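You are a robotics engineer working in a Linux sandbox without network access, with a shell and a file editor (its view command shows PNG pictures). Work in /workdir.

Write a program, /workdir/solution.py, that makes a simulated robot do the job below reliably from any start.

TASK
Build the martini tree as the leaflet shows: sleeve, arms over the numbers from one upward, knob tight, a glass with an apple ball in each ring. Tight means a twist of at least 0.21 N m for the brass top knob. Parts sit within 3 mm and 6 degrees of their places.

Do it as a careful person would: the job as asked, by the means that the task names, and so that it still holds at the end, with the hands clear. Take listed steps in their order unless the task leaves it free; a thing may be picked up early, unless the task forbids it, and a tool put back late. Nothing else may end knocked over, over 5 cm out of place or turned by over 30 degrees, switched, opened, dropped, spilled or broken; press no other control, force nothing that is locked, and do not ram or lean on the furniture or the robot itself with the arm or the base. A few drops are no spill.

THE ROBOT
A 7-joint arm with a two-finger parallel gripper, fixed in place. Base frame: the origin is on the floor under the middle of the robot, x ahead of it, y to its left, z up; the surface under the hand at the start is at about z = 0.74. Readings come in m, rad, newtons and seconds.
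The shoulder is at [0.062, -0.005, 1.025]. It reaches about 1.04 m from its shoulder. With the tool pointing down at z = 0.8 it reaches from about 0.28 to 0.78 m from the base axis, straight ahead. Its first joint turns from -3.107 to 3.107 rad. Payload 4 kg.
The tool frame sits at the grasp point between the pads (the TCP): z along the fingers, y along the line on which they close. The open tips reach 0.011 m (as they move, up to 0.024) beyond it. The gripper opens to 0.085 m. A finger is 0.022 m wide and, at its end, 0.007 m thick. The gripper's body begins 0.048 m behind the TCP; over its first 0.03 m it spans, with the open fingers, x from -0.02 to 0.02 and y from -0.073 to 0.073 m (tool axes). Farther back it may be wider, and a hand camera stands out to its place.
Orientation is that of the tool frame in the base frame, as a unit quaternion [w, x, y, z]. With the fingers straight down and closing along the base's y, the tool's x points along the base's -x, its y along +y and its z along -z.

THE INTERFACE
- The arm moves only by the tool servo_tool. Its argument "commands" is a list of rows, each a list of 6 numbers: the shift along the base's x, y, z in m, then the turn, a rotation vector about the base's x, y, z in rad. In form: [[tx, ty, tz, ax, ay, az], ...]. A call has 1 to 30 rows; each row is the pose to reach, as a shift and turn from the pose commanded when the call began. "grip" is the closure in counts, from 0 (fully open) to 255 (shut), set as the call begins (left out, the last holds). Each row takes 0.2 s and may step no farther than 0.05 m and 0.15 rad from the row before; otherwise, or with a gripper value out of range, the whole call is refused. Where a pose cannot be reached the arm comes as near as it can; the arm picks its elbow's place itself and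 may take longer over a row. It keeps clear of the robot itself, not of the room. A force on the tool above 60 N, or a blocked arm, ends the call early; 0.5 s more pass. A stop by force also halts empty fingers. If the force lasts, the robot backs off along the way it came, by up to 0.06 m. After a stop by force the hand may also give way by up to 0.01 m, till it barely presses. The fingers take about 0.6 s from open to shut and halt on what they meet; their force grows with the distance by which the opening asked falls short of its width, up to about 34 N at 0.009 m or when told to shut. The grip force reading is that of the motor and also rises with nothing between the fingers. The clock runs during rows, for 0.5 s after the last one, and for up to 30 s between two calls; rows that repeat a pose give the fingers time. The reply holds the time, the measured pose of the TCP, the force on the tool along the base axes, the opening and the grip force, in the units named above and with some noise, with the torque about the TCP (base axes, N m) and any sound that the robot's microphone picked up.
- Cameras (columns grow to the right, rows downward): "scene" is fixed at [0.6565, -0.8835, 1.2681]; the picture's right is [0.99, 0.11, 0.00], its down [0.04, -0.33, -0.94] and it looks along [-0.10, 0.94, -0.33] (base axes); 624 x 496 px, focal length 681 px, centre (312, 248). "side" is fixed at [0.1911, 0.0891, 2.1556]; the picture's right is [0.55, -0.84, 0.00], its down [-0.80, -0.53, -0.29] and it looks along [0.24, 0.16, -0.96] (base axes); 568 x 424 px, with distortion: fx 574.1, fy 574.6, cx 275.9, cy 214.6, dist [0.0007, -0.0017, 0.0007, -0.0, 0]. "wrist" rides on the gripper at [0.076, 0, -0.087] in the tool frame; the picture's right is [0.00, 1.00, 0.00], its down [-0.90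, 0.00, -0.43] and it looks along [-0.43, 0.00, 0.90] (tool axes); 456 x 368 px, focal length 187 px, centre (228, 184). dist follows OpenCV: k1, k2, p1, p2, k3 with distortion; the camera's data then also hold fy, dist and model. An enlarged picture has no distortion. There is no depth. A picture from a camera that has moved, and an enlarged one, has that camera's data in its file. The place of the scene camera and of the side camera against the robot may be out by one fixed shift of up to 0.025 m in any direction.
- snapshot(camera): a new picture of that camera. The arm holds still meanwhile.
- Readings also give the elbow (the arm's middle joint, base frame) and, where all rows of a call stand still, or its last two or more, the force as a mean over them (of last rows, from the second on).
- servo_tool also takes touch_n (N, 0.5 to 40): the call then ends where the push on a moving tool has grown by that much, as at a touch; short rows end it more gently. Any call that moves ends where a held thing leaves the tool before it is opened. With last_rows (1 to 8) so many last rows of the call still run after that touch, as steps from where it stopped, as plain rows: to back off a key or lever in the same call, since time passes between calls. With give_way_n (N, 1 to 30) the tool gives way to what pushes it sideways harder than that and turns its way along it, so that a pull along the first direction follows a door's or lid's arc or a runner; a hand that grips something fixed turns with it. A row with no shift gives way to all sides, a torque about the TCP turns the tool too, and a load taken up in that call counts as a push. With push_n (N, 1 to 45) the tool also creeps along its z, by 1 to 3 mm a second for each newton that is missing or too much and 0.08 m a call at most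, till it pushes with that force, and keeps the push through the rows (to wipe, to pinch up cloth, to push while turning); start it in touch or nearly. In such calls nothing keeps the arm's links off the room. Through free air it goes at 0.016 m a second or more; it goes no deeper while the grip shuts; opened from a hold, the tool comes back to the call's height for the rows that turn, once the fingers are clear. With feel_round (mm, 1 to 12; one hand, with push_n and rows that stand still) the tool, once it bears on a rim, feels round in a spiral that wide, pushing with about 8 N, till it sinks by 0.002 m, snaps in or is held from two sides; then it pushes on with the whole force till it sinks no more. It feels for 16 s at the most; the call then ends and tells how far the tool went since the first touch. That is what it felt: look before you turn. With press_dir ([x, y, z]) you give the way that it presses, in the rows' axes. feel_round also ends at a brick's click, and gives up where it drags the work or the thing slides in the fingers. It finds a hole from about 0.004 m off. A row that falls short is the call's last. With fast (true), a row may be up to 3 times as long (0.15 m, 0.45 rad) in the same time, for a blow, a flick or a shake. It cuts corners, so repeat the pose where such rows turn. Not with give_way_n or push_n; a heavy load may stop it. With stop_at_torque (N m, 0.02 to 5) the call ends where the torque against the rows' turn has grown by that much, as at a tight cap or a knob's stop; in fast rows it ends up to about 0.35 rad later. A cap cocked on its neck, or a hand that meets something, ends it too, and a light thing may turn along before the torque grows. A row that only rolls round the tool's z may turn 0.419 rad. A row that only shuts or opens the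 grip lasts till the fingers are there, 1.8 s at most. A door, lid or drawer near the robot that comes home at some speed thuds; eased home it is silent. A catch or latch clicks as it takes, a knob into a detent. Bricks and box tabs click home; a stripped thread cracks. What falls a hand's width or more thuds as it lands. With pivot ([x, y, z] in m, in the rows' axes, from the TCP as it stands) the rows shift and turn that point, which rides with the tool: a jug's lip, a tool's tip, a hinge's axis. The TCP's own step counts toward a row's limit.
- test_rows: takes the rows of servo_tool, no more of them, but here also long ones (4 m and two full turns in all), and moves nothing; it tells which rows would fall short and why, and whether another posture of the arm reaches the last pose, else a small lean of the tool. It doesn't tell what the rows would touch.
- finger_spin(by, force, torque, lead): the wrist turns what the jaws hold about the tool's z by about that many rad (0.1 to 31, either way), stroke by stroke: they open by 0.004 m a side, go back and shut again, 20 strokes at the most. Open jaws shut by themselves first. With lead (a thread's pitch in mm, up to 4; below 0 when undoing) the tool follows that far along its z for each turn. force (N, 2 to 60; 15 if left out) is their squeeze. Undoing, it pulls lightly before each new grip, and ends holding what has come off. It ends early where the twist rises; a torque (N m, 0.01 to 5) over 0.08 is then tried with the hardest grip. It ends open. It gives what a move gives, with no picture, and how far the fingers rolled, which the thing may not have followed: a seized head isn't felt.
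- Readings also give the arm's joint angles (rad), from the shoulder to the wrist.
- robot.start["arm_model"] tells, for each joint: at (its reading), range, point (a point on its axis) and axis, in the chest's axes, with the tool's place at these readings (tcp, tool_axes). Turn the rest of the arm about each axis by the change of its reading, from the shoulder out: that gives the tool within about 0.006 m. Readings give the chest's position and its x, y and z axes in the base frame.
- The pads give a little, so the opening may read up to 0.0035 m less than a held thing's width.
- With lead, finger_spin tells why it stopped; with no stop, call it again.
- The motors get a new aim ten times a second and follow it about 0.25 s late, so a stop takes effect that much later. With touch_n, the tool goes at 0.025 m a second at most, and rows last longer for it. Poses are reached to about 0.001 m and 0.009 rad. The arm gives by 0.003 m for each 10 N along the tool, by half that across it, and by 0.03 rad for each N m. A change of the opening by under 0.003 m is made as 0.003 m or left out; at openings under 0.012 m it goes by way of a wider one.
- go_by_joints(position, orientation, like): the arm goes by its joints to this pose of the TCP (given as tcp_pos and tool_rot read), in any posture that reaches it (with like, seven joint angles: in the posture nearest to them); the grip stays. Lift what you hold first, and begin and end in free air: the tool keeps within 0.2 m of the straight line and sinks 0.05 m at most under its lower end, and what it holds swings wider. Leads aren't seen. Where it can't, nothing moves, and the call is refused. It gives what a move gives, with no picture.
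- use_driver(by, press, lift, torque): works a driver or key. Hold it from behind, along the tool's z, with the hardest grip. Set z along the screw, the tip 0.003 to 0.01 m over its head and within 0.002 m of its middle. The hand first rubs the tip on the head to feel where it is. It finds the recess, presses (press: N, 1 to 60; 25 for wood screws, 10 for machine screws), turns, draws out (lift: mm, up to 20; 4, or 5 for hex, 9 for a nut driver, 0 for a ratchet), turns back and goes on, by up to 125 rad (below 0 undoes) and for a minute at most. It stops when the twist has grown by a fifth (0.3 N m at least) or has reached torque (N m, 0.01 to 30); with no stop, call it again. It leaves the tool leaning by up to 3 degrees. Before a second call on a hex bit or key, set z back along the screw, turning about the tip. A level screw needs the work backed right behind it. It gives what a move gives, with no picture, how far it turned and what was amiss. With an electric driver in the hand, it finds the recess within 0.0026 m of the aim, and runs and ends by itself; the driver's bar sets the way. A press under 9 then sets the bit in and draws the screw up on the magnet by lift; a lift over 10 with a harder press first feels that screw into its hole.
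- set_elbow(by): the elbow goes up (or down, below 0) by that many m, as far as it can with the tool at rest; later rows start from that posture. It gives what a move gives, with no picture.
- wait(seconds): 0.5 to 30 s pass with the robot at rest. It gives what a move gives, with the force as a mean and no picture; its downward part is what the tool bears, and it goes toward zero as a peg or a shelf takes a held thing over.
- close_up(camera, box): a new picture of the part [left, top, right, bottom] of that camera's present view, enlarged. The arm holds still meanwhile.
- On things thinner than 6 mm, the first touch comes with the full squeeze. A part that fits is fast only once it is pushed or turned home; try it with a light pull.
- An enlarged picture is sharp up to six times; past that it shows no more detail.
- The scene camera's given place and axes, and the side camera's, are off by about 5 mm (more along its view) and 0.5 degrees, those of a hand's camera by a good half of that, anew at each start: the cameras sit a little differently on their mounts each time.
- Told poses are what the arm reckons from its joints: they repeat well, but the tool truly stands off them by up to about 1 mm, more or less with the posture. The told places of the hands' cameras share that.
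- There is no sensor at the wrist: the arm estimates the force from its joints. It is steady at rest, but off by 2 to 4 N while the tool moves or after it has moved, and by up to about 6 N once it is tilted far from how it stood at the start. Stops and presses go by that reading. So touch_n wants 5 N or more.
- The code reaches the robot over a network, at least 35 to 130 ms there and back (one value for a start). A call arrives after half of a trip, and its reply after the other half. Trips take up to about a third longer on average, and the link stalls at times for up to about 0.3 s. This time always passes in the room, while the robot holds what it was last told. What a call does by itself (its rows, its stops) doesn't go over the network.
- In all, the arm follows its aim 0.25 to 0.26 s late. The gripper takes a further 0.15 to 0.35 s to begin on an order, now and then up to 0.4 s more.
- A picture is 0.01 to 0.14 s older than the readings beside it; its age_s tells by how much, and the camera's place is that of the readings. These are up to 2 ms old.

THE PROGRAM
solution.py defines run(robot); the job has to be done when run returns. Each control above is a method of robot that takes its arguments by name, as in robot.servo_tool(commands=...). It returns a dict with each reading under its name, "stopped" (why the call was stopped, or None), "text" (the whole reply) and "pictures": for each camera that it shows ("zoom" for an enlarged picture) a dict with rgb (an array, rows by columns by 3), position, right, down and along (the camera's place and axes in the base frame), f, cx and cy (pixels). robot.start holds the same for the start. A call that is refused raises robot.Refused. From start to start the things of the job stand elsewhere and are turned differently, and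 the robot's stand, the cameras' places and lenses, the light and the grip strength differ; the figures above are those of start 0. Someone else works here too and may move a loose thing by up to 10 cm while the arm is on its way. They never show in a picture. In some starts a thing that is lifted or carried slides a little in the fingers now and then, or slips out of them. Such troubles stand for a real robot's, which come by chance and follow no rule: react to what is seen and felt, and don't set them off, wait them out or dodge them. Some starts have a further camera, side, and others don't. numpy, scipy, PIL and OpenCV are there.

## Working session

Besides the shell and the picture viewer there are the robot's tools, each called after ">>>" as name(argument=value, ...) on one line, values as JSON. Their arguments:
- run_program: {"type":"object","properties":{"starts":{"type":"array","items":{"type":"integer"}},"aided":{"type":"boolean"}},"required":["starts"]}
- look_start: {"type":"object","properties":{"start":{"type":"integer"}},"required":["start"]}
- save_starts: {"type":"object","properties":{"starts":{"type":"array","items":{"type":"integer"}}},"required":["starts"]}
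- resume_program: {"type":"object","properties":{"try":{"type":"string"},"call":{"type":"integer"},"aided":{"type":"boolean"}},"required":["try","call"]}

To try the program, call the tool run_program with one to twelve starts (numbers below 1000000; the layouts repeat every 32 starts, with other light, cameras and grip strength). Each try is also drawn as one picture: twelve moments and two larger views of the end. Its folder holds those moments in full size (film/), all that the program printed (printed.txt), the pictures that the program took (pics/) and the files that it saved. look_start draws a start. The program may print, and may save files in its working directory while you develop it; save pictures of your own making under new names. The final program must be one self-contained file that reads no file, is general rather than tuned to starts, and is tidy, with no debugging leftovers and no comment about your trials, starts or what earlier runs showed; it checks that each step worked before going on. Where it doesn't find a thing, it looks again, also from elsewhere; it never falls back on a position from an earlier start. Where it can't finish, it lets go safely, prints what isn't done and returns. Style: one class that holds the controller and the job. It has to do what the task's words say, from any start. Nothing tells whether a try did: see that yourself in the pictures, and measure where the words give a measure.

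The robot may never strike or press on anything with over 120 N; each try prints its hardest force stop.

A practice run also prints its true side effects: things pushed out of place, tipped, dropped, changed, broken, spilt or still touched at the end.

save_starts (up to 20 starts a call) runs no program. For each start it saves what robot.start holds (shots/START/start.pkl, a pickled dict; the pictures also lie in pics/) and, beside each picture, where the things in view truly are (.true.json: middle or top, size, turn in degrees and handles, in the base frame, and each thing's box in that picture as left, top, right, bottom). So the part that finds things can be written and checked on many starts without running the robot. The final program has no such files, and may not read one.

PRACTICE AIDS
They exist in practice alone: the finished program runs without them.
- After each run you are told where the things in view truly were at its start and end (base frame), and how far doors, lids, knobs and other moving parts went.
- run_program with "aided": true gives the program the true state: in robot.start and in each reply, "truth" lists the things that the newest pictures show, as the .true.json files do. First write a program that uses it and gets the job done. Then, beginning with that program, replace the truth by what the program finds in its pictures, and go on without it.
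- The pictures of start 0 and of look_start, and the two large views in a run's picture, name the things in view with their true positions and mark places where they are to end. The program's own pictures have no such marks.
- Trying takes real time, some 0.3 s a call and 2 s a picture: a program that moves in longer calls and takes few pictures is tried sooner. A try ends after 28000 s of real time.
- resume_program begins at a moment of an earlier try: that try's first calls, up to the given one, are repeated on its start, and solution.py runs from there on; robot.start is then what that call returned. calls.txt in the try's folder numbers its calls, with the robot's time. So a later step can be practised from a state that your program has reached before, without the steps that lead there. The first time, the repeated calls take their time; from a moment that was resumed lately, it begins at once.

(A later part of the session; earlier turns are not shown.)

```bash
cd /workdir; cat dev/p2_see.py
```

```text
def edge_field(image):
    """The colour gradient with its angle doubled, so that it has no sign, and the level of its noise."""
    smooth = cv2.GaussianBlur(image, (0, 0), 0.7)
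    dx, dy = (cv2.Sobel(smooth, cv2.CV_32F, *order, scale=0.125) for order in ((1, 0), (0, 1)))
    field = np.dstack([(dx * dx - dy * dy).sum(2), 2 * (dx * dy).sum(2)])
    strength = np.sqrt(norm(field, axis=2, keepdims=True)) + 1e-6
    return field / strength, 1.0 + 3 * float(np.percentile(strength[::3, ::3], 30))


def edge_planes(view):
    """At half size, for each of eight directions: how much more of an edge is near than for the others."""
    strength = norm(view.edges, axis=2) + 1e-6
    clear = strength ** 2 / (strength ** 2 + view.noise ** 2)
    planes = []
    for angle in np.arange(8) * np.pi / 4:
        aligned = np.maximum(view.edges @ np.float32([np.cos(angle), np.sin(angle)]) / strength, 0) ** 2
        near = cv2.dilate(cv2.blur(clear * aligned, (3, 3)), np.ones((3, 3)))
        planes.append(cv2.GaussianBlur(near, (0, 0), 1.0)[::2, ::2])
    planes = 100 * (planes - np.mean(planes, 0))
    return np.pad(planes.astype(np.int8), ((0, 0), (MARGIN, MARGIN), (MARGIN, MARGIN)))


def normals_of(view, edges):
    """Pixels and normals in a view of points with tangents."""
    pixels = project(view, edges[..., :3])
    return pixels, unit(project(view, edges[..., :3] + 1e-4 * edges[..., 3:]) - pixels)[..., ::-1] * (-1, 1)


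def nearest_edges(view, pixels, normals, reach):
    """The offset along each normal to the most likely edge within reach, and how clear that edge is."""
    step = max(0.5, reach / 12)
    offsets = step * np.arange(-np.ceil(reach / step) - 1, np.ceil(reach / step) + 2)
    along = np.array([-1.2, 0, 1.2])[:, None] * (normals[:, None, ::-1] * (-1, 1))
    grid = pixels[:, None, None] + offsets[:, None, None] * normals[:, None, None] + along[:, None]
    doubled = np.c_[normals[:, 0] ** 2 - normals[:, 1] ** 2, 2 * normals[:, 0] * normals[:, 1]]
    field = sample(view.edges, grid).mean(2)
    slope = np.maximum(np.einsum("ijk,ik->ij", field, doubled), 0) ** 3 / ((field ** 2).sum(2) + 1e-6)
    before, here, after = slope[:, :-2], slope[:, 1:-1], slope[:, 2:]
    weight = np.sqrt(here) * (here >= before) * (here > after) * np.exp(-(offsets[1:-1] / reach) ** 2)
    best = np.arange(len(pixels)), weight.argmax(1)
    between = 0.5 * (before - after)[best] / np.minimum((before - 2 * here + after)[best], -1e-6)
    strength = here[best] * (weight[best] > 0)
    return offsets[1:-1][best[1]] + step * between.clip(-1, 1), strength ** 2 / (strength ** 2 + view.noise ** 2)


def placed(frame, edges):
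    return np.concatenate([carry(frame, edges[..., :3]), edges[..., 3:] @ frame[:3, :3].T], -1)


def visible_outline(view, kind, frame, others=()):
    """The edges of a part that a view shows, in the part's frame."""
    eye = view.camera[:3, 3]
    if not in_sight(view, carry(frame, cloud(kind)[::12])).any():
        return np.zeros((0, 6))
    edges = outline(kind, carry(inv(frame), eye))
    edges = edges[in_sight(view, carry(frame, edges[:, :3]))]
    for other in others:
        if other.kind != "glass":
            ends = carry(inv(other.pose) @ frame, edges[:, :3])
            rays = unit(carry(inv(other.pose), eye) - ends)
            near = norm(np.cross(MIDDLE[other.kind] - ends, rays), axis=1) < (0.23 if other.kind == "base" else 0.07)
            rays = ends[near, None] + np.arange(0.002, 0.2, 0.003)[:, None] * rays[near, None]
            near[near] = solid(other.kind, rays, -0.0003).any(1)
            edges = edges[~near]
    return edges


def adjust(sights, spread, reaches):
    """The unknowns, each within its spread, that lay outlines on the edges in pictures, and how well they do.

    A sight is a view, outline points, a function of the unknowns that gives the pose of the outline, and
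    the play: how far the arm's own error may have moved that one view.  The score is the share of the
    outlines that shows as an edge, less what chance would give.
    """
    sights = [sight for sight in sights if len(sight[1]) > 3]
    count = len(spread)
    spread = np.r_[spread, np.repeat([sight[3] + 1e-7 for sight in sights], 2)]
    unknowns = np.zeros(len(spread))

    def drawn(number):
        view, edges, frame_of, _ = sights[number]
        edges = placed(frame_of(unknowns[:count]), edges)
        pixels, normals = normals_of(view, edges)
        per_metre = view.focal / norm(edges[:, :3].mean(0) - view.camera[:3, 3])
        return pixels, pixels + per_metre * unknowns[count + 2 * number:][:2], normals, per_metre

    for reach in reaches if sights else ():
        rows, offsets, weights, scales = [], [], [], []
        for number, (view, edges, frame_of, _) in enumerate(sights):
            plain, pixels, normals, per_metre = drawn(number)
            offset, clear = nearest_edges(view, pixels, normals, max(1.5, reach * per_metre))
            moved = [project(view, carry(frame_of(near), edges[:, :3])) for near in unknowns[:count] + 1e-5 * np.eye(count)]
            rows.append(np.c_[((moved - plain) * normals).sum(2).T / 1e-5,
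                              np.kron(np.eye(len(sights))[number], per_metre * normals)])
            offsets.append(offset)
            weights.append(clear)
            scales.append(np.full(len(edges), max(0.45, reach * per_metre / 4)))
        rows, offsets, weights, scales = map(np.concatenate, (rows, offsets, weights, scales))
        step = np.zeros(len(spread))
        for widen in (3, 2, 1, 1):
            robust = 0.15 * weights / (scales ** 2 + ((offsets - rows @ step) / widen) ** 2)
            step = np.linalg.solve(rows.T @ (robust[:, None] * rows) + np.diag(spread ** -2.0),
                                   rows.T @ (robust * offsets) - unknowns * spread ** -2.0)
        unknowns += step
    shown = [np.zeros(10)]
    for number, sight in enumerate(sights):
        _, pixels, normals, per_metre = drawn(number)
        along, across = (nearest_edges(sight[0], pixels, way, max(1.5, 0.0005 * per_metre))[1]
                         for way in (normals, normals[:, ::-1] * (-1, 1)))
        shown.append(along - across)
    return unknowns[:count], np.concatenate(shown).mean()


def fit(kind, frame, views, spread, reaches=(0.004, 0.003, 0.002, 0.001), others=()):
    """The pose of a part, near the given one, whose outline suits the views best, and its score."""
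    def frame_of(start, unknowns):
        return shifted(start, unknowns[:3], unknowns[3:], carry(start, MIDDLE[kind]))

    play = 0.0004 * any(norm(view.tool - views[0].tool) > 0.05 for view in views)
    for stage in (reaches, (min(reaches) + 2 * play, min(reaches), 0.0005)):
        sights = [(view, visible_outline(view, kind, frame, others), partial(frame_of, frame), play) for view in views]
        unknowns, score = adjust(sights, np.array(spread), stage)
        frame = frame_of(frame, unknowns)
    return frame, score


def resting_poses(kind, ways):
    """The poses of a part that lies on level ground in one of these ways, with its middle over the origin."""
    poses = []
    for roll, pitch, count in ways[kind]:
        lying = turn("y", pitch * DEG) @ turn("x", roll * DEG) @ pose(-np.array(MIDDLE[kind]))
        lying[2, 3] -= carry(lying, cloud(kind))[:, 2].min()
        poses.extend(turn("z", 2 * np.pi * np.arange(count) / count) @ lying)
    return np.array(poses)


def scan(kind, rests, spots, views):
    """For each spot on the ground, the resting pose in which the part suits the views best, and how well."""
    scores, counts = np.zeros((len(spots), len(rests))), np.full(len(spots), 0.3)
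    size = 0.042 if kind in ("glass", "sleeve") else 0.07  # within a patch all spots share one perspective
    _, patches = np.unique(np.c_[np.floor(spots[:, :2] / size), spots[:, 2]], axis=0, return_inverse=True)
    lift = np.median(rests[:, 2] @ np.r_[MIDDLE[kind], 1]) * UP
    for view in views:
        seen = in_sight(view, spots + lift, border=15, margin=0.004)
        planes = view.planes = edge_planes(view) if view.planes is None else view.planes
        strides = np.array([1, planes.shape[2], planes[0].size])
        for patch in np.unique(patches[seen]):
            members = np.flatnonzero(seen & (patches == patch))
            centre = spots[members].mean(0)
            looks = np.rint(4 * unit(view.camera[:3, 3] - centre - lift) @ rests[:, :3, :3]).astype(int)
            edges = np.array([sketch(kind, *look) for look in looks.tolist()])
            edges = (edges.reshape(len(rests), -1, 3) @ np.swapaxes(rests[:, :3, :3], 1, 2)).reshape(edges.shape)
            edges[..., :3] += rests[:, None, :3, 3] + centre
            pixels, normals = normals_of(view, edges)
            offsets = np.rint((pixels - project(view, centre + lift)) / 2).clip(1 - MARGIN, MARGIN - 1)
            directions = np.rint(np.arctan2(normals[..., 1], normals[..., 0]) * 8 / np.pi) % 8
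            steps = (np.dstack([offsets, directions]) @ strides).astype(np.int32)
            starts = ((np.rint(project(view, spots[members] + lift) / 2) + MARGIN) @ strides[:2]).astype(np.int32)
            scores[members] += planes.take(steps.T[:, :, None] + starts).sum(0, dtype=np.int16).T / (100 * len(steps.T))
            counts[members] += 1
    return scores.argmax(1), scores.max(1) / counts


def grid(centre, half, step, height=TABLE):
    """Rows and columns of points in a level square."""
    across = np.arange(-half, half, step)
    return np.dstack(np.broadcast_arrays(centre[0] + across[None], centre[1] + across[:, None], height))


def colours(views, points):
    """The median colour of points over the views that show them; nan where none does."""
    flat = points.reshape(-1, 3)
    layers = np.full((len(views),) + flat.shape, np.nan, np.float32)
    for layer, view in zip(layers, views):
        seen = in_sight(view, flat, margin=0.003)
        layer[seen] = sample(view.image, project(view, points)).reshape(-1, 3)[seen]
    return np.ma.median(np.ma.masked_invalid(layers), 0).filled(np.nan).reshape(points.shape)


def dark_disc(view):
    """The pose of the base, but for fifths of a turn, from a disc darker than all around it; or None."""
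    points = grid(view.camera[:3, 3], 0.7, 0.004, TABLE + DISC)
    light = np.log(colours([view], points).mean(2) + 10)
    contrasts = []
    for x, y, _ in heading(np.arange(24) * 15 * DEG):
        inner, outer = (np.roll(light, (-round(y * cells), -round(x * cells)), (0, 1)) for cells in (17, 22))
        contrasts.append(np.nan_to_num(outer - inner, nan=-0.3).clip(-0.3, 0.5))
    contrast = cv2.GaussianBlur(np.mean(contrasts, 0), (0, 0), 1) * (norm(points[..., :2], axis=2) > 0.25)
    if contrast.max() < 0.33:
        return None
    centre = points.reshape(-1, 3)[contrast.argmax()]
    angles = np.arange(180) * 2 * DEG
    marks = colours([view], centre + np.linspace(0.025, 0.06, 12)[:, None, None] * heading(angles)).mean(2)
    return pose(centre - DISC * UP) @ turn("z", np.angle(np.nansum(marks * np.exp(5j * angles))) / 5)


def calibrate(base, base_views, hand_views):
    """The pose of the base and the error of the camera's told place that suit views of base and fingers."""
    def seen_from(view, frame, unknowns):
        return view.camera @ inv(view.told @ shifted(error, unknowns[6:9], unknowns[9:])) @ frame

    def base_from(view, unknowns):
        return seen_from(view, shifted(base, unknowns[:3], unknowns[3:6]), unknowns)

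    error = np.eye(4)
    spread = np.array([0.01, 0.01, 0.0006, 0.0003, 0.0003, 0.1] + [0.004] * 3 + [0.006] * 3)
    for views, reaches in (([], (0.012, 0.008, 0.006, 0.004, 0.002, 0.001)), (hand_views, (0.004, 0.003, 0.003, 0.002)),
                           (hand_views, (0.003, 0.002, 0.001, 0.0005, 0.0005))):
        sights = [(view, visible_outline(view, "base", base), partial(base_from, view), 0.0005) for view in base_views]
        sights += [(view, pad_edges(view.opening), partial(seen_from, view, view.tool), 0) for view in views]
        found, score = adjust(sights, spread, reaches)
        base, error = shifted(base, found[:3], found[3:6]), shifted(error, found[6:9], found[9:])
        for view in base_views + hand_views:
            view.camera = view.told @ error
    return base, error, score


def read_numbers(base, views):
    """The angles in the base's frame at which the numbers one to five stand, and how sure that is."""
    def standard(patch):
        patch = cv2.GaussianBlur(np.nan_to_num(patch, nan=np.nanmedian(patch)), (0, 0), 1.5)
        return unit((patch - patch.mean()).ravel())

    digits = [standard(np.pad(cv2.resize(np.float32([[mark == "#" for mark in row] for row in digit.split()]), (30, 44)),
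                              ((4, 4), (7, 7)))) for digit in DIGITS]
    square = np.dstack(np.broadcast_arrays(-np.arange(-25.5, 26)[:, None], -np.arange(-21.5, 22), 0)) * 0.0005
    angles, readings = 72 * DEG * np.arange(5), []
    for upward in 36 * DEG * np.arange(10):
        squares = np.vstack([carry(base @ pose(0.056 * heading(angle) + DISC * UP) @ turn("z", upward), square)
                             for angle in angles])
        patches = [standard(patch) for patch in np.split(colours(views, squares).mean(2), 5)]
        likeness = np.array(digits) @ np.array(patches).T
        numbers, places = linear_sum_assignment(likeness, maximize=True)
        readings.append((likeness[numbers, places].mean(), angles[places]))
    return max(readings, key=lambda reading: reading[0])[::-1]


def chroma(colour, grey):
    """How much redder than green and how much yellower than blue a colour is, compared with a grey."""
    red, green, blue = np.moveaxis(np.log((colour + 4) / (grey + 4)), -1, 0)
    return red - green, green - blue


def table_grey(views, base):
    """The colour of the table round the base."""
    around = colours(views, carry(base, np.linspace(0.08, 0.095, 4)[:, None, None] * heading(np.arange(90) * 4 * DEG)))
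    return np.nanmedian(around.reshape(-1, 3), axis=0)


def find_boards(views, base):
    """The two wooden boards next to the base."""
    points = grid(base[:3, 3], 0.6, 0.003, TABLE + BOARD)
    redder, yellower = chroma(colours(views, points), table_grey(views, base))
    wood = cv2.morphologyEx(((redder > -0.05) & (yellower > 0.22)).astype(np.uint8), cv2.MORPH_CLOSE, np.ones((3, 3)))
    cv2.drawContours(wood, cv2.findContours(wood, cv2.RETR_EXTERNAL, cv2.CHAIN_APPROX_SIMPLE)[0], -1, 1, cv2.FILLED)
    wood = cv2.morphologyEx(wood, cv2.MORPH_OPEN, cv2.getStructuringElement(cv2.MORPH_ELLIPSE, (27, 27)))
    boards = []
    for contour in cv2.findContours(wood, cv2.RETR_EXTERNAL, cv2.CHAIN_APPROX_NONE)[0]:
        border = points[contour[:, 0, 1], contour[:, 0, 0]]
        centre, size, angle = cv2.minAreaRect(border[:, :2].astype(np.float32))
        if 0.1 < min(size) < 0.3 and 0.2 < max(size) < 0.5:
            frame = pose([*centre, TABLE]) @ turn("z", angle * DEG)
            border = carry(inv(frame), border)[:, :2]
            nearest = np.c_[size / np.float64(-2) - border, border - size / np.float64(2)].argmax(1)
            low, high = np.reshape([np.median(border[nearest == side, side % 2]) for side in range(4)], (2, 2))
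            boards.append(Record(pose=frame @ pose([*(low + high) / 2, 0]), half=(high - low) / 2 + 0.002))
    return sorted(boards, key=lambda board: norm(board.pose[:3, 3] - base[:3, 3]))[:2]


def find_table(views, base, boards):
    """The outline of as much of the table as the views show."""
    points = grid(base[:3, 3], 0.9, 0.008)
    plain = abs(sum(chroma(colours(views, points), table_grey(views, base)))) < 0.08
    plain |= norm(points - base[:3, 3], axis=2) < 0.12
    for board in boards:
        plain |= (abs(carry(inv(board.pose), points)[..., :2]) < board.half + 0.03).all(2)
    _, parts = cv2.connectedComponents(cv2.morphologyEx(plain.astype(np.uint8), cv2.MORPH_OPEN, np.ones((5, 5))))
    return cv2.convexHull(points[parts == parts[len(parts) // 2, len(parts) // 2], :2].astype(np.float32))[:, 0]


def within(border, points, margin=0.0):
    """Whether points lie over the convex hull of a border, farther inside than the margin."""
    sides = ConvexHull(border[:, :2]).equations
    return (points[:, :2] @ sides[:, :2].T + sides[:, 2]).max(1) < -margin


def fence(table):
    """Points that wall in the space over the table and between it and the robot."""
    posts = np.vstack([table, 0.3 * heading(np.arange(12) * 30 * DEG)[:, :2]])
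    posts = posts[ConvexHull(posts).vertices]
    posts = np.vstack([np.linspace(a, b, int(norm(a - b) / 0.025) + 2) for a, b in zip(posts, np.roll(posts, 1, 0))])
    posts = posts[norm(posts, axis=1) > 0.33]
    return np.vstack([np.c_[posts, np.full(len(posts), height)] for height in np.arange(TABLE, 1.6, 0.03)])


def busy(views, points):
    """Whether most of the views that show a point, and two at least, show some edge near it."""
    edged, shown = np.zeros((2, len(points)))
    for view in views:
        density = cv2.blur((norm(view.edges, axis=2) > 2 * view.noise).astype(np.float32), (41, 41))
        seen = in_sight(view, points, margin=0.003)
        columns, rows = project(view, points[seen]).astype(int).T
        edged[seen] += density[rows, columns] > 0.02
        shown += seen
    return (shown > 1) & (edged > 0.6 * shown)


def bare_table(views, base, table, grey):
    """Points on the table, each with its distance from the nearest place that is not bare."""
    points = grid(base[:3, 3], 0.7, 0.01)
    flat = points.reshape(-1, 3)
    bare = (abs(chroma(colours(views, points), grey)[0]) < 0.05).ravel() & ~busy(views, flat) & within(table, flat)
    room = 0.01 * cv2.distanceTransform(bare.reshape(points.shape[:2]).astype(np.uint8), cv2.DIST_L2, 5) + 0.01
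    return np.c_[flat, room.ravel()][bare]


def has_its_colour(thing, views, grey):
    """Tells a knob and a ball from other round things of their size."""
    colour = np.nanmedian(colours(views, middle(thing) + 0.4 * cloud("ball")), axis=0)
    redder, yellower = chroma(colour, grey)
    return {"knob": redder > 0 and yellower > 0.38, "ball": redder < 0.085}.get(thing.kind, True)


def search(kind, count, views, spots, known, grey, ways):
    """Up to so many parts of a kind that the views show at the spots, apart from the known things."""
    rests = resting_poses(kind, ways)
    best, scores = scan(kind, rests, spots, views)
    candidates, found = [], []
    for _ in range(2 * count + 10):
        index = scores.argmax()
        thing = Record(kind=kind, pose=pose(spots[index]) @ rests[best[index]])
        if scores[index] < 0.15:
            break
        scores[norm(spots - spots[index], axis=1) < 0.012] = 0
        if not any(overlap(thing, other) for other in known):
            for reaches in ((0.005, 0.004, 0.003, 0.002), (0.002, 0.001)):
                thing.pose, thing.score = fit(kind, thing.pose, views, [0.003] * 3 + [0.15] * 3, reaches, known)
            if thing.score > SURE[kind] and has_its_colour(thing, views, grey):
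                candidates.append(thing)
    for thing in sorted(candidates, key=lambda thing: -thing.score):
        if len(found) < count and not any(overlap(thing, other) for other in known + found):
            found.append(thing)
    return found


def matched_points(views):
    """Points in space where features of two views match and their rays meet."""
    sift, matcher, features, found = cv2.SIFT_create(2500), cv2.BFMatcher(), [], [np.zeros((0, 3))]
    for view in views:
        keys, looks = sift.detectAndCompute(view.image.mean(2).clip(0, 255).astype(np.uint8), None)
        if len(keys) > 2:
            rays = np.c_[(np.array([key.pt for key in keys]) - view.centre) / view.focal, np.ones(len(keys))]
            features.append((view.camera[:3, 3], unit(rays @ view.camera[:3, :3].T), looks))
    for (eye, rays, looks), (other_eye, other_rays, other_looks) in combinations(features, 2):
        pairs = [(best.queryIdx, best.trainIdx) for best, second in matcher.knnMatch(looks, other_looks, k=2)
                 if best.distance < 0.8 * second.distance]
        if pairs:
            first, second = rays[[pair[0] for pair in pairs]], other_rays[[pair[1] for pair in pairs]]
            across = np.cross(first, second)
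            depth = (np.cross(other_eye - eye, second) * across).sum(1) / ((across ** 2).sum(1) + 1e-9)
            good = (abs(unit(across) @ (other_eye - eye)) < 0.002) & (norm(across, axis=1) > 0.15) & (depth > 0.1)
            found.append(eye + depth[good, None] * first[good])
    return np.vstack(found)


def find_leaflets(views, random):
    """Points that cover the leaning leaflets and close off the room behind them."""
    points = matched_points(views)
    points = points[(points[:, 2] > TABLE + 0.02) & (points[:, 2] < TABLE + 0.4)]
    covers = []
    while len(points) > 25:
        picks = points[random.integers(len(points), size=(1500, 3))]
        normals = unit(np.cross(picks[:, 1] - picks[:, 0], picks[:, 2] - picks[:, 0]))
        near = abs(normals @ points.T - (normals * picks[:, 0]).sum(1)[:, None]) < 0.003
        near &= (norm(points - picks.mean(1)[:, None], axis=2) < 0.35) & (abs(abs(normals[:, 2:]) - 0.5) < 0.35)
        sheet = points[near[near.sum(1).argmax()]]
        points = points[~near[near.sum(1).argmax()]]
        sheet = sheet[cKDTree(sheet).query(sheet, 6)[0][:, -1] < 0.04]
        if len(sheet) < 25:
            break
        centre = sheet.mean(0)
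        _, spreads, axes = np.linalg.svd(sheet - centre, full_matrices=False)
        if spreads[1] < 0.025 * np.sqrt(len(sheet)):
            continue
        sideways = unit(np.cross(axes[2], UP))
        upward = np.cross(sideways, axes[2])
        left, right = np.sort((sheet - centre) @ sideways)[[0, -1]]
        top = max(((sheet - centre) @ upward).max() + 0.03, (TABLE + 0.28 - centre[2]) / upward[2])
        lengths = np.arange((TABLE - centre[2]) / upward[2], top, 0.008)
        face = centre + np.arange(left - 0.028, right + 0.032, 0.008)[:, None, None] * sideways + lengths[:, None] * upward
        rim = np.vstack([face[0], face[-1], face[:, -1]])[::2]
        covers.append(np.vstack([*face, *np.linspace(rim, rim * (1, 1, 0) + TABLE * UP, 14)]))
    return covers
```

```bash
cd /workdir; cat dev/p3_grip.py dev/p4_move.py
```

```text
# ------------------------------------------------------------------------------------------- grips

# Where a part may be held: height on its axis, width there, depth behind the fingertips, and cost.
HOLDS = {"sleeve": [(0.052, 0.028, 0.009, 0), (0.052, 0.028, 0.0045, 0.3), (0.035, 0.028, 0.0045, 0.8)],
         "arm": [(0.0235, 0.028, 0.009, 0)],
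         "knob": [(0.022, 0.030, 0.009, 0), (0.022, 0.030, 0.004, 0.3), (0.006, 0.024, 0.004, 1.5)],
         "glass": [(RIM, 0.056, 0.008, 0)],
         "ball": [(0, 0.022, 0.0035, 0)]}
# The cost of leaning the tool from that axis by so many degrees; above zero the camera comes towards the axis.
LEANS = {"sleeve": {-72: 2.5, -48: 1.5, -36: 1.5, 0: 2.5, 36: 1, 48: 0, 60: 0.2, 72: 1, 84: 2.5},
         "arm": {-60: 2.5, -36: 1.5, -24: 1.5, 0: 0.6, 36: 0, 48: 0.1, 60: 0.6, 72: 2.5},
         "knob": {-72: 2, -48: 1, 0: 0, 48: 0.5, 72: 2},
         "glass": {-60: 2.5, 0: 0, 24: 0.2, 48: 0.6, 60: 1.2, 84: 2.5},
         "ball": {-48: 2.4, 0: 0, 48: 2}}
SQUEEZE = {"sleeve": OPEN, "arm": OPEN, "knob": OPEN, "glass": 0.004, "ball": 0.002}  # asked for, under the width
SLACK = {"sleeve": 0.011, "arm": 0.011, "knob": 0.011, "glass": 0.012, "ball": 0.008}  # to come to a part or leave it
AROUND = turn("z", np.arange(24) * 15 * DEG)
END_FOR_END = pose(SLEEVE * UP) @ turn("x", np.pi)


def holds(thing, leans):
    """The tool poses in a thing's frame at which it can be gripped from above, with widths and costs."""
    tools, widths, costs = [], [], []
    for frame in (np.eye(4), END_FOR_END) if thing.kind == "sleeve" else (np.eye(4),):
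        upward = (thing.pose @ frame)[2]
        around = frame @ turn("z", np.arctan2(upward[1], upward[0])) @ AROUND
        for (height, width, depth, cost), lean in product(HOLDS[thing.kind], leans):
            tools.extend(around @ pose(height * UP) @ turn("y", lean * DEG) @ POINT_DOWN @ pose((depth - fingertip(width)) * UP))
            widths += [width] * len(around)
            costs += [cost + np.interp(lean, *zip(*LEANS[thing.kind].items()))] * len(around)
    sideways, downward = (thing.pose @ tools)[:, 2, 1:3].T
    usable = (abs(sideways) < 0.6) & (downward < -0.3)
    return np.array(tools)[usable], np.array(widths)[usable], (costs + 4 * abs(sideways))[usable]


def in_hand(kind, grip):
    """The pose of a part in the tool frame; a ball has no turn of its own and takes that of the hand."""
    return pose(grip[:3, 3], POINT_DOWN[:3, :3]) if kind == "ball" else grip


def lifted(frames, height):
    return pose(height * UP) @ frames


def drawn_off(tools, distance):
    """Tool poses moved upward as steeply as they can without going towards either finger."""
    closing = tools[..., :3, 1]
    return pose(distance * unit(UP - closing * closing[..., 2:])) @ tools


def between(path, step=0.016):
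    """Poses at short steps along a path that does not turn."""
    return np.concatenate([np.linspace(start, end, 2 + int(norm(end - start) / step)) for start, end in zip(path, path[1:])])


class MartiniTreeBuilder:
    """The controller and the job."""

    def __init__(self, robot):
        self.robot = robot
        self.read(robot.start)
        self.lens = robot.start["pictures"]["wrist"]
        self.told_mount = inv(self.tool) @ self.told_camera(self.lens)
        self.mount_error = np.eye(4)
        self.base = None
        self.numbers = None  # angles of the numbers one to five in the base's frame
        self.loose = []      # the parts that lie about
        self.mounted = []    # the parts on the tree, each with its seat in the base's frame
        self.held = None     # the part in the hand, with its grip: its pose in the tool frame
        self.boards, self.table, self.grey, self.bare = [], None, None, None
        self.fixtures = np.zeros((0, 3))
        self.floor = TABLE + 0.3  # all below counts as taken until the table has been surveyed
        self.random = np.random.default_rng(0)

    # ------------------------------------------------------------------------------------- moving

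    def read(self, reply):
        """Takes over the readings of a reply and tells why the call was stopped, if it was."""
        self.reply = reply
        self.tool = pose(reply["tcp_pos"], Rotation.from_quat(np.roll(reply["tool_rot"], -1)).as_matrix())
        self.joints = np.array(reply["joint angles"])
        self.opening = reply["gripper_width"]
        return reply["stopped"]

    def slide(self, target, step=0.02, rest=1, **options):
        """Moves the tool straight to a pose."""
        change = difference(self.tool, target)
        count = int(np.clip(np.ceil(max(norm(change[:3]) / step, norm(change[3:]) / 0.08)), 1, 30 - rest))
        shares = np.r_[np.arange(1, count + 1) / count, np.ones(rest)]
        return self.read(self.robot.servo_tool(commands=np.outer(shares, change).tolist(), **options))

    def settle(self, target):
        """Brings the tool to a pose as exactly as the arm can."""
        for _ in range(4):
            change = difference(self.tool, target)
            if norm(change[:3]) < 0.00012 and norm(change[3:]) < 0.002:
                break
            if self.slide(target, step=0.012, rest=2):
                raise Mishap(f"a move was stopped: {self.reply['stopped']}")

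    def set_opening(self, width):
        counts = int(np.clip(round((0.0851 - width) / 0.000333), 0, 255))
        self.read(self.robot.servo_tool(commands=[[0.0] * 6], grip=counts))

    def tree(self):
        """The base and all that is on it."""
        for thing in self.mounted:
            thing.pose = self.base.pose @ thing.seat
        return [self.base] + self.mounted if self.base else []

    def obstacles(self, things=None, room=True):
        """A search tree over the points of these things, or of all that stand about, and of the room."""
        things = self.tree() + self.loose if things is None else things
        return search_tree(b"".join(thing.pose.tobytes() for thing in things), tuple(thing.kind for thing in things),
                           self.fixtures.tobytes() if room else b"")

    def ground(self, points):
        """Height of the table or the board under points."""
        heights = np.full(len(points), TABLE)
        for board in self.boards:
            heights[(abs(carry(inv(board.pose), points)[:, :2]) < board.half).all(1)] = TABLE + BOARD
        return heights

    def headroom(self, tools, opening):
        """How far the hand keeps above the table, and above the boards with their rings and pegs."""
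        points = (hand_corners(opening) @ np.swapaxes(np.array(tools)[:, :3], 1, 2)).reshape(-1, 3)
        return (points[:, 2] - np.maximum(self.floor, TABLE + 1.3 * (self.ground(points) - TABLE))).min()

    @staticmethod
    def clearance(tools, opening, obstacles, enough=0.03):
        """The least distance from the hand to the obstacles."""
        corners = hand_corners(opening)[:, :3]
        low, high, least = corners.min(0) - enough, corners.max(0) + enough, enough
        for tool in tools:
            points = carry(inv(tool), obstacles.data[obstacles.query_ball_point(carry(tool, -0.16 * UP), 0.25)])
            points = points[((points > low) & (points < high)).all(1)]
            least = min(least, hand_distance(points, opening).min(initial=enough))
            if least <= 0:
                break
        return least

    def arm_is_clear(self, joints, obstacles):
        """Whether the forearm keeps away from the surroundings."""
        elbow, wrist, _ = forward(joints)
        points = np.linspace(elbow, wrist, 6).reshape(-1, 3)
        return (points[:, 2].min() > TABLE + 0.075
                and obstacles.query(points, distance_upper_bound=0.08)[0].min() > 0.075)

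    def travel(self, tool, joints):
        """Takes the arm to a tool pose and posture by joint moves that keep clear of everything."""
        obstacles = self.obstacles()
        for attempt in range(3):
            route = next(islice(self.free_routes(self.joints, joints, obstacles), attempt, None), None)
            if route is None:
                break
            try:
                for q, target in zip(route[1:], list(forward(route)[2][1:-1]) + [tool]):
                    orientation = np.roll(Rotation.from_matrix(target[:3, :3]).as_quat(), 1)
                    if self.read(self.robot.go_by_joints(position=target[:3, 3].tolist(),
                                                         orientation=orientation.tolist(), like=q.tolist())):
                        raise Mishap(f"a move was stopped: {self.reply['stopped']}")
                self.read(self.robot.wait(seconds=0.5))
                return
            except self.robot.Refused:
                continue
        raise Mishap("found no free route")

    def free_routes(self, start, goal, obstacles):
        """Those routes on which the arm, the hand and its load touch nothing."""
        def room(tool):
            least = min(self.clearance([tool], self.opening, obstacles), 0.6 * self.headroom([tool], self.opening))
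            if self.held:
                load = carry(tool @ self.held.grip, cloud(self.held.kind)[::3])
                least = min(least, obstacles.query(load, distance_upper_bound=0.03)[0].min(),
                            0.6 * (load[:, 2] - self.ground(load)).min())
            return least

        ends = forward([start, goal])[2]
        margins = [min(room(end) * 0.8, room(end) - 0.002) for end in ends]
        from_mast = min(0.062, mast_distance([start, goal]).min() - 0.005)

        def free(first, second, growth, most):
            q = np.linspace(first, second, 3 + int((abs(second - first) @ [8, 8, 6, 6, 4, 4, 2]) * 4))
            tools = forward(q)[2]
            places = tools[:, :3, 3]
            off_line = norm(places - np.linspace(places[0], places[-1], len(q)), axis=1).max()
            if off_line > 0.17 or places[:, 2].min() < min(places[[0, -1], 2]) - 0.04:
                return False
            needed = np.min([margin + growth * norm(places - end[:3, 3], axis=1)
                             for margin, end in zip(margins, ends)], 0).clip(None, most)
            return (mast_distance(q).min() > from_mast and self.arm_is_clear(q, obstacles)
                    and all(room(tools[i]) >= needed[i] for i in np.argsort(places[:, 2])))

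        for strictness, tries in (((0.2, 0.028), 0), ((0.05, 0.016), 20), ((0.02, 0.008), 60)):
            for route in self.routes(start, goal, tries):
                if all(free(*leg, *strictness) for leg in zip(route, route[1:])):
                    yield route

    def routes(self, start, goal, tries):
        """Lists of postures from start to goal, the simple and low ones first, and at last some random tries."""
        def raised(q, height):
            wrist = forward(q)[1] + height * UP - SHOULDER_AT
            wrist *= min(1, 0.71 / norm(wrist))
            tool = shifted(forward(q)[2], wrist + SHOULDER_AT - forward(q)[1])
            options = inverse(tool).clip(0.1 - JOINT_LIMITS, JOINT_LIMITS - 0.1)
            return options[abs(options - q).sum(1).argmin()]

        yield [start, goal]
        for height in (0.0, 0.06, 0.12, 0.2, 0.3):
            yield [start, raised((start + goal) / 2, height), goal]
            if height:
                first, last = raised(start, height), raised(goal, height)
                yield [start, first, goal]
                yield [start, last, goal]
                yield [start, first, last, goal]
                yield [start, first, raised((first + last) / 2, 0.03), last, goal]
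        for _ in range(tries):
            first, last = (raised(q, self.random.uniform(0.03, 0.3)) for q in (start, goal))
            between = np.linspace(first, last, 4)[1:3] + self.random.normal(0, 0.2, (2, 7))
            yield [start, first, *(raised(q, 0.05) for q in between), last, goal]
```

```bash
cd /workdir; cat dev/p5_look.py dev/p6_plan.py
```

```text
    # ------------------------------------------------------------------------------------ looking

    @staticmethod
    def told_camera(picture):
        axes = np.column_stack([picture["right"], picture["down"], picture["along"]])
        return pose(picture["position"], Rotation.from_matrix(axes).as_matrix())

    def make_view(self, picture):
        image = picture["rgb"].astype(np.float32)
        told = self.told_camera(picture)
        edges, noise = edge_field(image)
        return Record(image=image, edges=edges, noise=noise, planes=None, told=told, camera=told @ self.mount_error,
                      focal=picture["f"], centre=np.array([picture["cx"], picture["cy"]]) - 0.5,
                      tool=self.tool, opening=self.opening)

    def enlarge(self, box):
        return self.robot.close_up(camera="wrist", box=[int(round(edge)) for edge in box])["pictures"]["zoom"]

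    def close_up(self, points, border=0.01):
        """An enlarged view that holds these points and a border round them."""
        size = np.array(self.lens["rgb"].shape[1::-1])
        eye = Record(camera=self.tool @ self.told_mount @ self.mount_error, focal=self.lens["f"], centre=size / 2)
        pixels = project(eye, points).clip(0, size)
        border = border * eye.focal / norm(points - eye.camera[:3, 3], axis=1).min()
        extent = size * np.clip(((np.ptp(pixels, axis=0) + 2 * border) / size).max(), 1 / 6, 1)
        corner = ((pixels.min(0) + pixels.max(0) - extent) / 2).clip(0, size - extent)
        return self.make_view(self.enlarge(np.r_[corner, corner + extent]))

    def panorama(self, zoom=3):
        """One large view, put together from enlarged pictures of all that the fingers leave free."""
        height, width = self.lens["rgb"].shape[:2]
        rows = int(np.ceil(0.6 * zoom))
        image = np.zeros((rows * height - zoom, zoom * width, 3), np.float32)
        whole = {"f": zoom * self.lens["f"], "cx": zoom * self.lens["cx"], "cy": zoom * self.lens["cy"]}
        for column, row in product(range(zoom), range(rows)):
            tile = self.enlarge(np.array([column, row, column + 1, row + 1]) * [width, height, width, height] / zoom)
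            scale = whole["f"] / tile["f"]
            warp = np.array([[scale, 0, whole["cx"] - 0.5 - scale * (tile["cx"] - 0.5)],
                             [0, scale, whole["cy"] - 0.5 - scale * (tile["cy"] - 0.5)]])
            part = cv2.warpAffine(tile["rgb"], warp, image.shape[1::-1], flags=cv2.INTER_CUBIC,
                                  borderMode=cv2.BORDER_REPLICATE).astype(np.float32)
            top, left = row * height, column * width
            if column or row:  # each picture has its own exposure
                seam = np.s_[top:top + height, left - 1] if column else np.s_[top - 1, :width]
                part *= np.median((image[seam] + 1) / (part[seam] + 1))
            image[top:top + height, left:left + width] = part[top:top + height, left:left + width]
        return self.make_view({**tile, **whole, "rgb": image})

    def go_to_see(self, point, offset, across=None):
        """Aims the camera at a point from about this offset, its rows running along `across` if given."""
        inward = unit((SHOULDER_AT - point) * (1, 1, 0))
        tools, costs = [], []
        pulls = (-0.45, -0.3, -0.15, 0, 0.15, 0.3, 0.5, 0.75, 1)
        for pull, scale, roll in product(pulls, (0.85, 1, 1.2, 1.5), np.arange(12) * 30 * DEG):
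            eye = point + scale * norm(offset) * unit(unit(offset) + pull * inward)
            ray = unit(point - eye)
            right = unit(np.cross(np.cross(ray, heading(roll)), ray))
            camera = pose(eye, np.column_stack([right, np.cross(ray, right), ray])) @ turn("x", -18 * DEG)
            tools.append(camera @ inv(self.told_mount))
            costs.append(4 * abs(pull) + 4 * abs(scale - 1) + (0 if across is None else 3 - 3 * (right @ across) ** 2))
        joints, effort = postures(np.array(tools)[:, None], self.joints)
        obstacles = self.obstacles()
        usable = (i for i in np.argsort(effort + costs) if np.isfinite(effort[i])
                  and self.clearance([tools[i]], self.opening, obstacles) > 0.025
                  and self.headroom([tools[i]], self.opening) > 0.03
                  and self.arm_is_clear(joints[i], obstacles))
        for i in islice(usable, 6):
            with suppress(Mishap):
                self.travel(tools[i], joints[i, 0])
                return
        raise Mishap("found no place to look from")

    def measure(self, thing, views, shift=0.002, twist=0.05, reach=0.004):
        """Fits a thing to views, near where it is thought to be; tells whether it is there."""
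        others = [other for other in self.tree() + self.loose + [self.held] if other and other is not thing
                  and norm(middle(other) - middle(thing)) < 0.25]
        spread = np.r_[np.broadcast_to(shift, 3), np.broadcast_to(twist, 3)]
        frame, thing.score = fit(thing.kind, thing.pose, views, spread, np.geomspace(reach, 0.0008, 5), others)
        if thing.score > 0.8 * SURE[thing.kind]:
            thing.pose = frame
        return thing.score > 0.8 * SURE[thing.kind]

    def find_base(self):
        """Finds the base, and with it the true place of the camera on the hand, and reads the numbers."""
        self.slide(lifted(self.tool, max(0, TABLE + 0.38 - self.tool[2, 3])))
        for azimuth in (22, -20, 55, 0, -55, 40):
            with suppress(Mishap):
                outward = heading(azimuth * DEG)
                self.go_to_see(0.56 * outward + TABLE * UP, 0.52 * UP - 0.04 * outward, np.cross(UP, outward))
                overview = self.panorama(2)
                frame = dark_disc(overview)
                if frame is not None and self.study_base(frame):
                    overview.camera = overview.told @ self.mount_error
                    self.boards = find_boards([overview], self.base.pose)
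                    return
        raise Mishap("did not find the base")

    def study_base(self, frame):
        base_views, hand_views = [], []
        for angle in (-100, 0, 100):
            side = carry(turn("z", angle * DEG), unit(frame[:3, 3] * (-1, -1, 0)))
            self.go_to_see(frame[:3, 3] + 0.05 * UP, 0.12 * side + 0.4 * UP, np.cross(UP, side))
            base_views.append(self.close_up(carry(frame, cloud("base"))))
            hand_views += [self.close_up(carry(self.tool, pad[:, :3]), 0.009) for pad in np.split(pad_edges(self.opening), 2)]
        frame, error, score = calibrate(frame, base_views, hand_views)
        numbers, likeness = read_numbers(frame, base_views)
        if score > SURE["base"] and likeness > 0.6:
            self.base, self.mount_error, self.numbers = Record(kind="base", pose=frame), error, numbers
        return self.base is not None

    def survey(self):
        """Looks over the table from several places and takes stock of the parts that lie about."""
        centre = self.base.pose[:3, 3]
        outward = unit(centre * (1, 1, 0))
        if self.boards:
            ends = [centre] + [board.pose[:3, 3] for board in self.boards]
            along = unit(ends[-1] - ends[-2])
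        else:
            along = np.cross(UP, outward)
        along *= np.sign(along @ (self.tool[:3, 3] - centre) + 1e-6)
        outward = unit(outward - along * (along @ outward))
        views = []
        for aside, out, back in ((0.33, 0.01, 0.2), (0, 0, 0.2), (-0.33, 0.01, 0.2),
                                 (-0.38, 0.05, 0.03), (-0.15, 0.04, 0.03), (0.15, 0.04, 0.03), (0.38, 0.05, 0.03)):
            with suppress(Mishap):
                aside, out = self.random.normal((aside, out), 0.015)
                self.go_to_see(centre + aside * along + out * outward, 0.46 * UP - back * outward, along)
                views.append(self.panorama())
        self.take_stock(views)

    def take_stock(self, views):
        if self.table is None:
            self.grey, self.boards = table_grey(views, self.base.pose), find_boards(views, self.base.pose)
            self.table = find_table(views, self.base.pose, self.boards)
            self.fixtures = np.vstack(find_leaflets(views, self.random) + [fence(self.table)])
            self.floor = TABLE
            self.bare = bare_table(views, self.base.pose, self.table, self.grey)
        spots = grid(self.base.pose[:3, 3], 0.62, 0.0027).reshape(-1, 3)
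        spots = spots[within(self.table, spots, -0.02) & (norm(spots[:, :2], axis=1) < 1.0)]
        spots = spots[cKDTree(self.fixtures[:, :2]).query(spots[:, :2], distance_upper_bound=0.007)[0] > 0.007]
        spots = spots[busy(views, spots + 0.02 * UP)]
        spots[:, 2] = self.ground(spots)
        self.loose = []
        for ways, kind in product((USUAL, UNUSUAL), KIT):
            known = self.tree() + self.loose
            missing = KIT[kind] - sum(thing.kind == kind for thing in known + [self.held] if thing)
            if missing and kind in ways:
                self.loose += search(kind, missing, views, spots, known, self.grey, ways)

    # ----------------------------------------------------------------------------------- planning

    def part_on_tree(self, kind, number):
        return next(thing for thing in self.mounted if thing.kind == kind and thing.number == number)

    def goal(self, kind, number):
        """The seats, all equally good, that a part may take in the base's frame, and how far it is lowered into them."""
        if kind == "sleeve":
            seats = [pose(DISC * UP) @ turn("z", angle) @ end for angle in self.numbers for end in (np.eye(4), END_FOR_END)]
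            rise = ROD_TOP - DISC + 0.02
        elif kind == "arm":
            seats = [pose((DISC + SLEEVE + number * HUB) * UP) @ turn("z", self.numbers[number])]
            rise = ROD_TOP - seats[0][2, 3] + 0.02
        elif kind == "knob":
            seats, rise = pose(ROD_TOP * UP) @ AROUND, 0.03
        elif kind == "glass":
            ring = carry(self.part_on_tree("arm", number).seat, (RING_AT, 0, RING_TOP))
            seats, rise = pose(ring - GLASS_WAIST * UP) @ AROUND, GLASS_WAIST + 0.025
        else:
            mouth = carry(self.part_on_tree("glass", number).seat, RIM * UP)
            seats = [pose(mouth + (0.004 + abs(lean) * 0.00015) * UP) @ around @ turn("y", lean * DEG)
                     for lean in (0, 15, 30, -15, -30) for around in AROUND]
            rise = 0.04
        return Record(seats=np.array(seats), rise=rise, lean=0.1 if kind == "knob" else 1.25, then=None, on_tree=True)

    def parking(self, kind, then):
        """Seats on the bare table where a part can be set down for a new grip; they lead on to a goal, if given."""
        reach = norm((cloud(kind) - MIDDLE[kind]), axis=1).max() + 0.015
        spots = self.bare[self.bare[:, 3] > reach, :3]
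        room = self.obstacles().query(spots + 0.02 * UP, distance_upper_bound=0.2)[0].clip(0, reach + 0.08)
        merit = room - 0.4 * abs(norm(spots[:, :2], axis=1) - 0.52) + self.random.normal(0, 0.003, len(spots))
        merit[room < reach] = -np.inf
        seats = []
        for _ in range(3):
            if np.isfinite(merit.max(initial=-np.inf)):
                spot = spots[merit.argmax()]
                merit[norm(spots - spot, axis=1) < 0.12] = -np.inf
                seats.extend(inv(self.base.pose) @ pose(spot) @ resting_poses(kind, PARKED))
        seats = np.reshape(seats, (-1, 1, 4, 4)) @ (AROUND[:1] if kind == "arm" else AROUND)
        return Record(seats=seats.reshape(-1, 4, 4), rise=0.06, lean=1.25, then=then, on_tree=False, verdicts={})

    def leads_on(self, kind, seat, goal):
        """Whether a part that is parked in this seat can be taken from there to where it belongs."""
        key = tuple(seat[:3, 0 if kind == "arm" else 2].round(2)), tuple(carry(seat, MIDDLE[kind]).round(2))
        if key not in goal.verdicts:
            parked = Record(kind=kind, pose=self.base.pose @ seat)
            goal.verdicts[key] = self.plan_pick(parked, goal.then, enough=1) is not None
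        return goal.verdicts[key]

    def tightness(self, kind, width, path, joints, near, far):
        """The cost of a path for how close the hand comes to the things far, that it has no business with."""
        tools, opening = between(path), width + SLACK[kind]
        if self.headroom(tools, width) < 0.0025 or not self.arm_is_clear(joints, far):
            return np.inf
        tools = tools[np.argsort(tools[:, 2, 3])]
        room = self.clearance(tools, opening, far, 0.02)
        if room < 0.003 or self.clearance(tools, opening, near, 0.004) < 0.0025:
            return np.inf
        return 4 * (1 - room / 0.02) ** 2

    def plan_placing(self, thing, grip, width, goal, joints, limit=np.inf):
        """The cheapest way to take a part, held in this grip, to one of a goal's seats and to let go; or None."""
        tools = self.base.pose @ goal.seats @ inv(grip)
        usable = (abs(tools[:, 2, 1]) < 0.25) & (tools[:, 2, 2] < -np.cos(goal.lean))
        seats, tools = goal.seats[usable], tools[usable]
        if not len(tools):
            return None
        paths = np.stack([lifted(tools, goal.rise), lifted(tools, goal.rise / 2), tools, tools @ pose(-0.07 * UP)], 1)
        joints, costs = postures(paths, joints)
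        costs += 3 * (1 - abs(seats[:, 2, 2])) ** 0.5 + 5 * abs(tools[:, 2, 1])
        others = [other for other in self.loose if other is not thing]
        near = self.obstacles(self.tree(), room=False)
        far = self.obstacles(others if goal.on_tree else others + self.tree())
        best = None
        for i in np.argsort(costs):
            if costs[i] >= limit:
                break
            load = lifted(self.base.pose @ seats[i], np.array([0, 0.02, 0.05])[:, None])[:, :3]
            load = (np.c_[cloud(thing.kind), np.ones(len(cloud(thing.kind)))] @ np.swapaxes(load, 1, 2)).reshape(-1, 3)
            if far.query(load, distance_upper_bound=0.004)[0].min() < 0.002:
                continue
            cost = costs[i] + self.tightness(thing.kind, width, paths[i], joints[i], near, far)
            if cost < limit and (goal.then is None or self.leads_on(thing.kind, seats[i], goal)):
                best, limit = Record(cost=cost, seat=seats[i], path=paths[i], joints=joints[i], goal=goal), cost - 0.3
        return best

    def plan_pick(self, thing, goal, limit=np.inf, enough=5):
        """The cheapest grip on a part with which it can be taken to a goal; or None."""
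        tools, widths, costs = holds(thing, np.arange(-168, 181, 12) if goal.lean > 0.2 else [0])
        if not len(tools):
            return None
        paths = np.stack([drawn_off(thing.pose @ tools, height) for height in (0.08, 0.04, 0)], 1)
        joints, effort = postures(paths, self.joints)
        costs += effort
        near = self.obstacles([thing], room=False)
        far = self.obstacles([other for other in self.tree() + self.loose if other is not thing])
        best = None
        for i in np.argsort(costs):
            if costs[i] + 0.6 >= limit or not enough:
                break
            cost = costs[i] + self.tightness(thing.kind, widths[i], paths[i], joints[i], near, far)
            if cost + 0.6 < limit:
                grip = in_hand(thing.kind, inv(tools[i]))
                placing = self.plan_placing(thing, grip, widths[i], goal, joints[i, 0], limit - cost)
                if placing:
                    best = Record(cost=cost + placing.cost, thing=thing, width=widths[i], path=paths[i], joints=joints[i],
                                  placing=placing)
                    limit, enough = best.cost, enough - 1
        return best

    def goals(self, kind, number):
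        """Where a part is to go; failing that, where it can be set down to be gripped anew."""
        goal = self.goal(kind, number)
        yield goal
        yield self.parking(kind, goal)
        yield self.parking(kind, None)

    def choose(self, kind, number):
        """The best plan to pick up one of the loose parts of a kind."""
        for goal in self.goals(kind, number):
            best = None
            for thing in self.loose:
                if thing.kind == kind:
                    best = self.plan_pick(thing, goal, best.cost if best else np.inf) or best
            if best:
                return best
        raise Mishap(f"found no {kind} that can be gripped")
```

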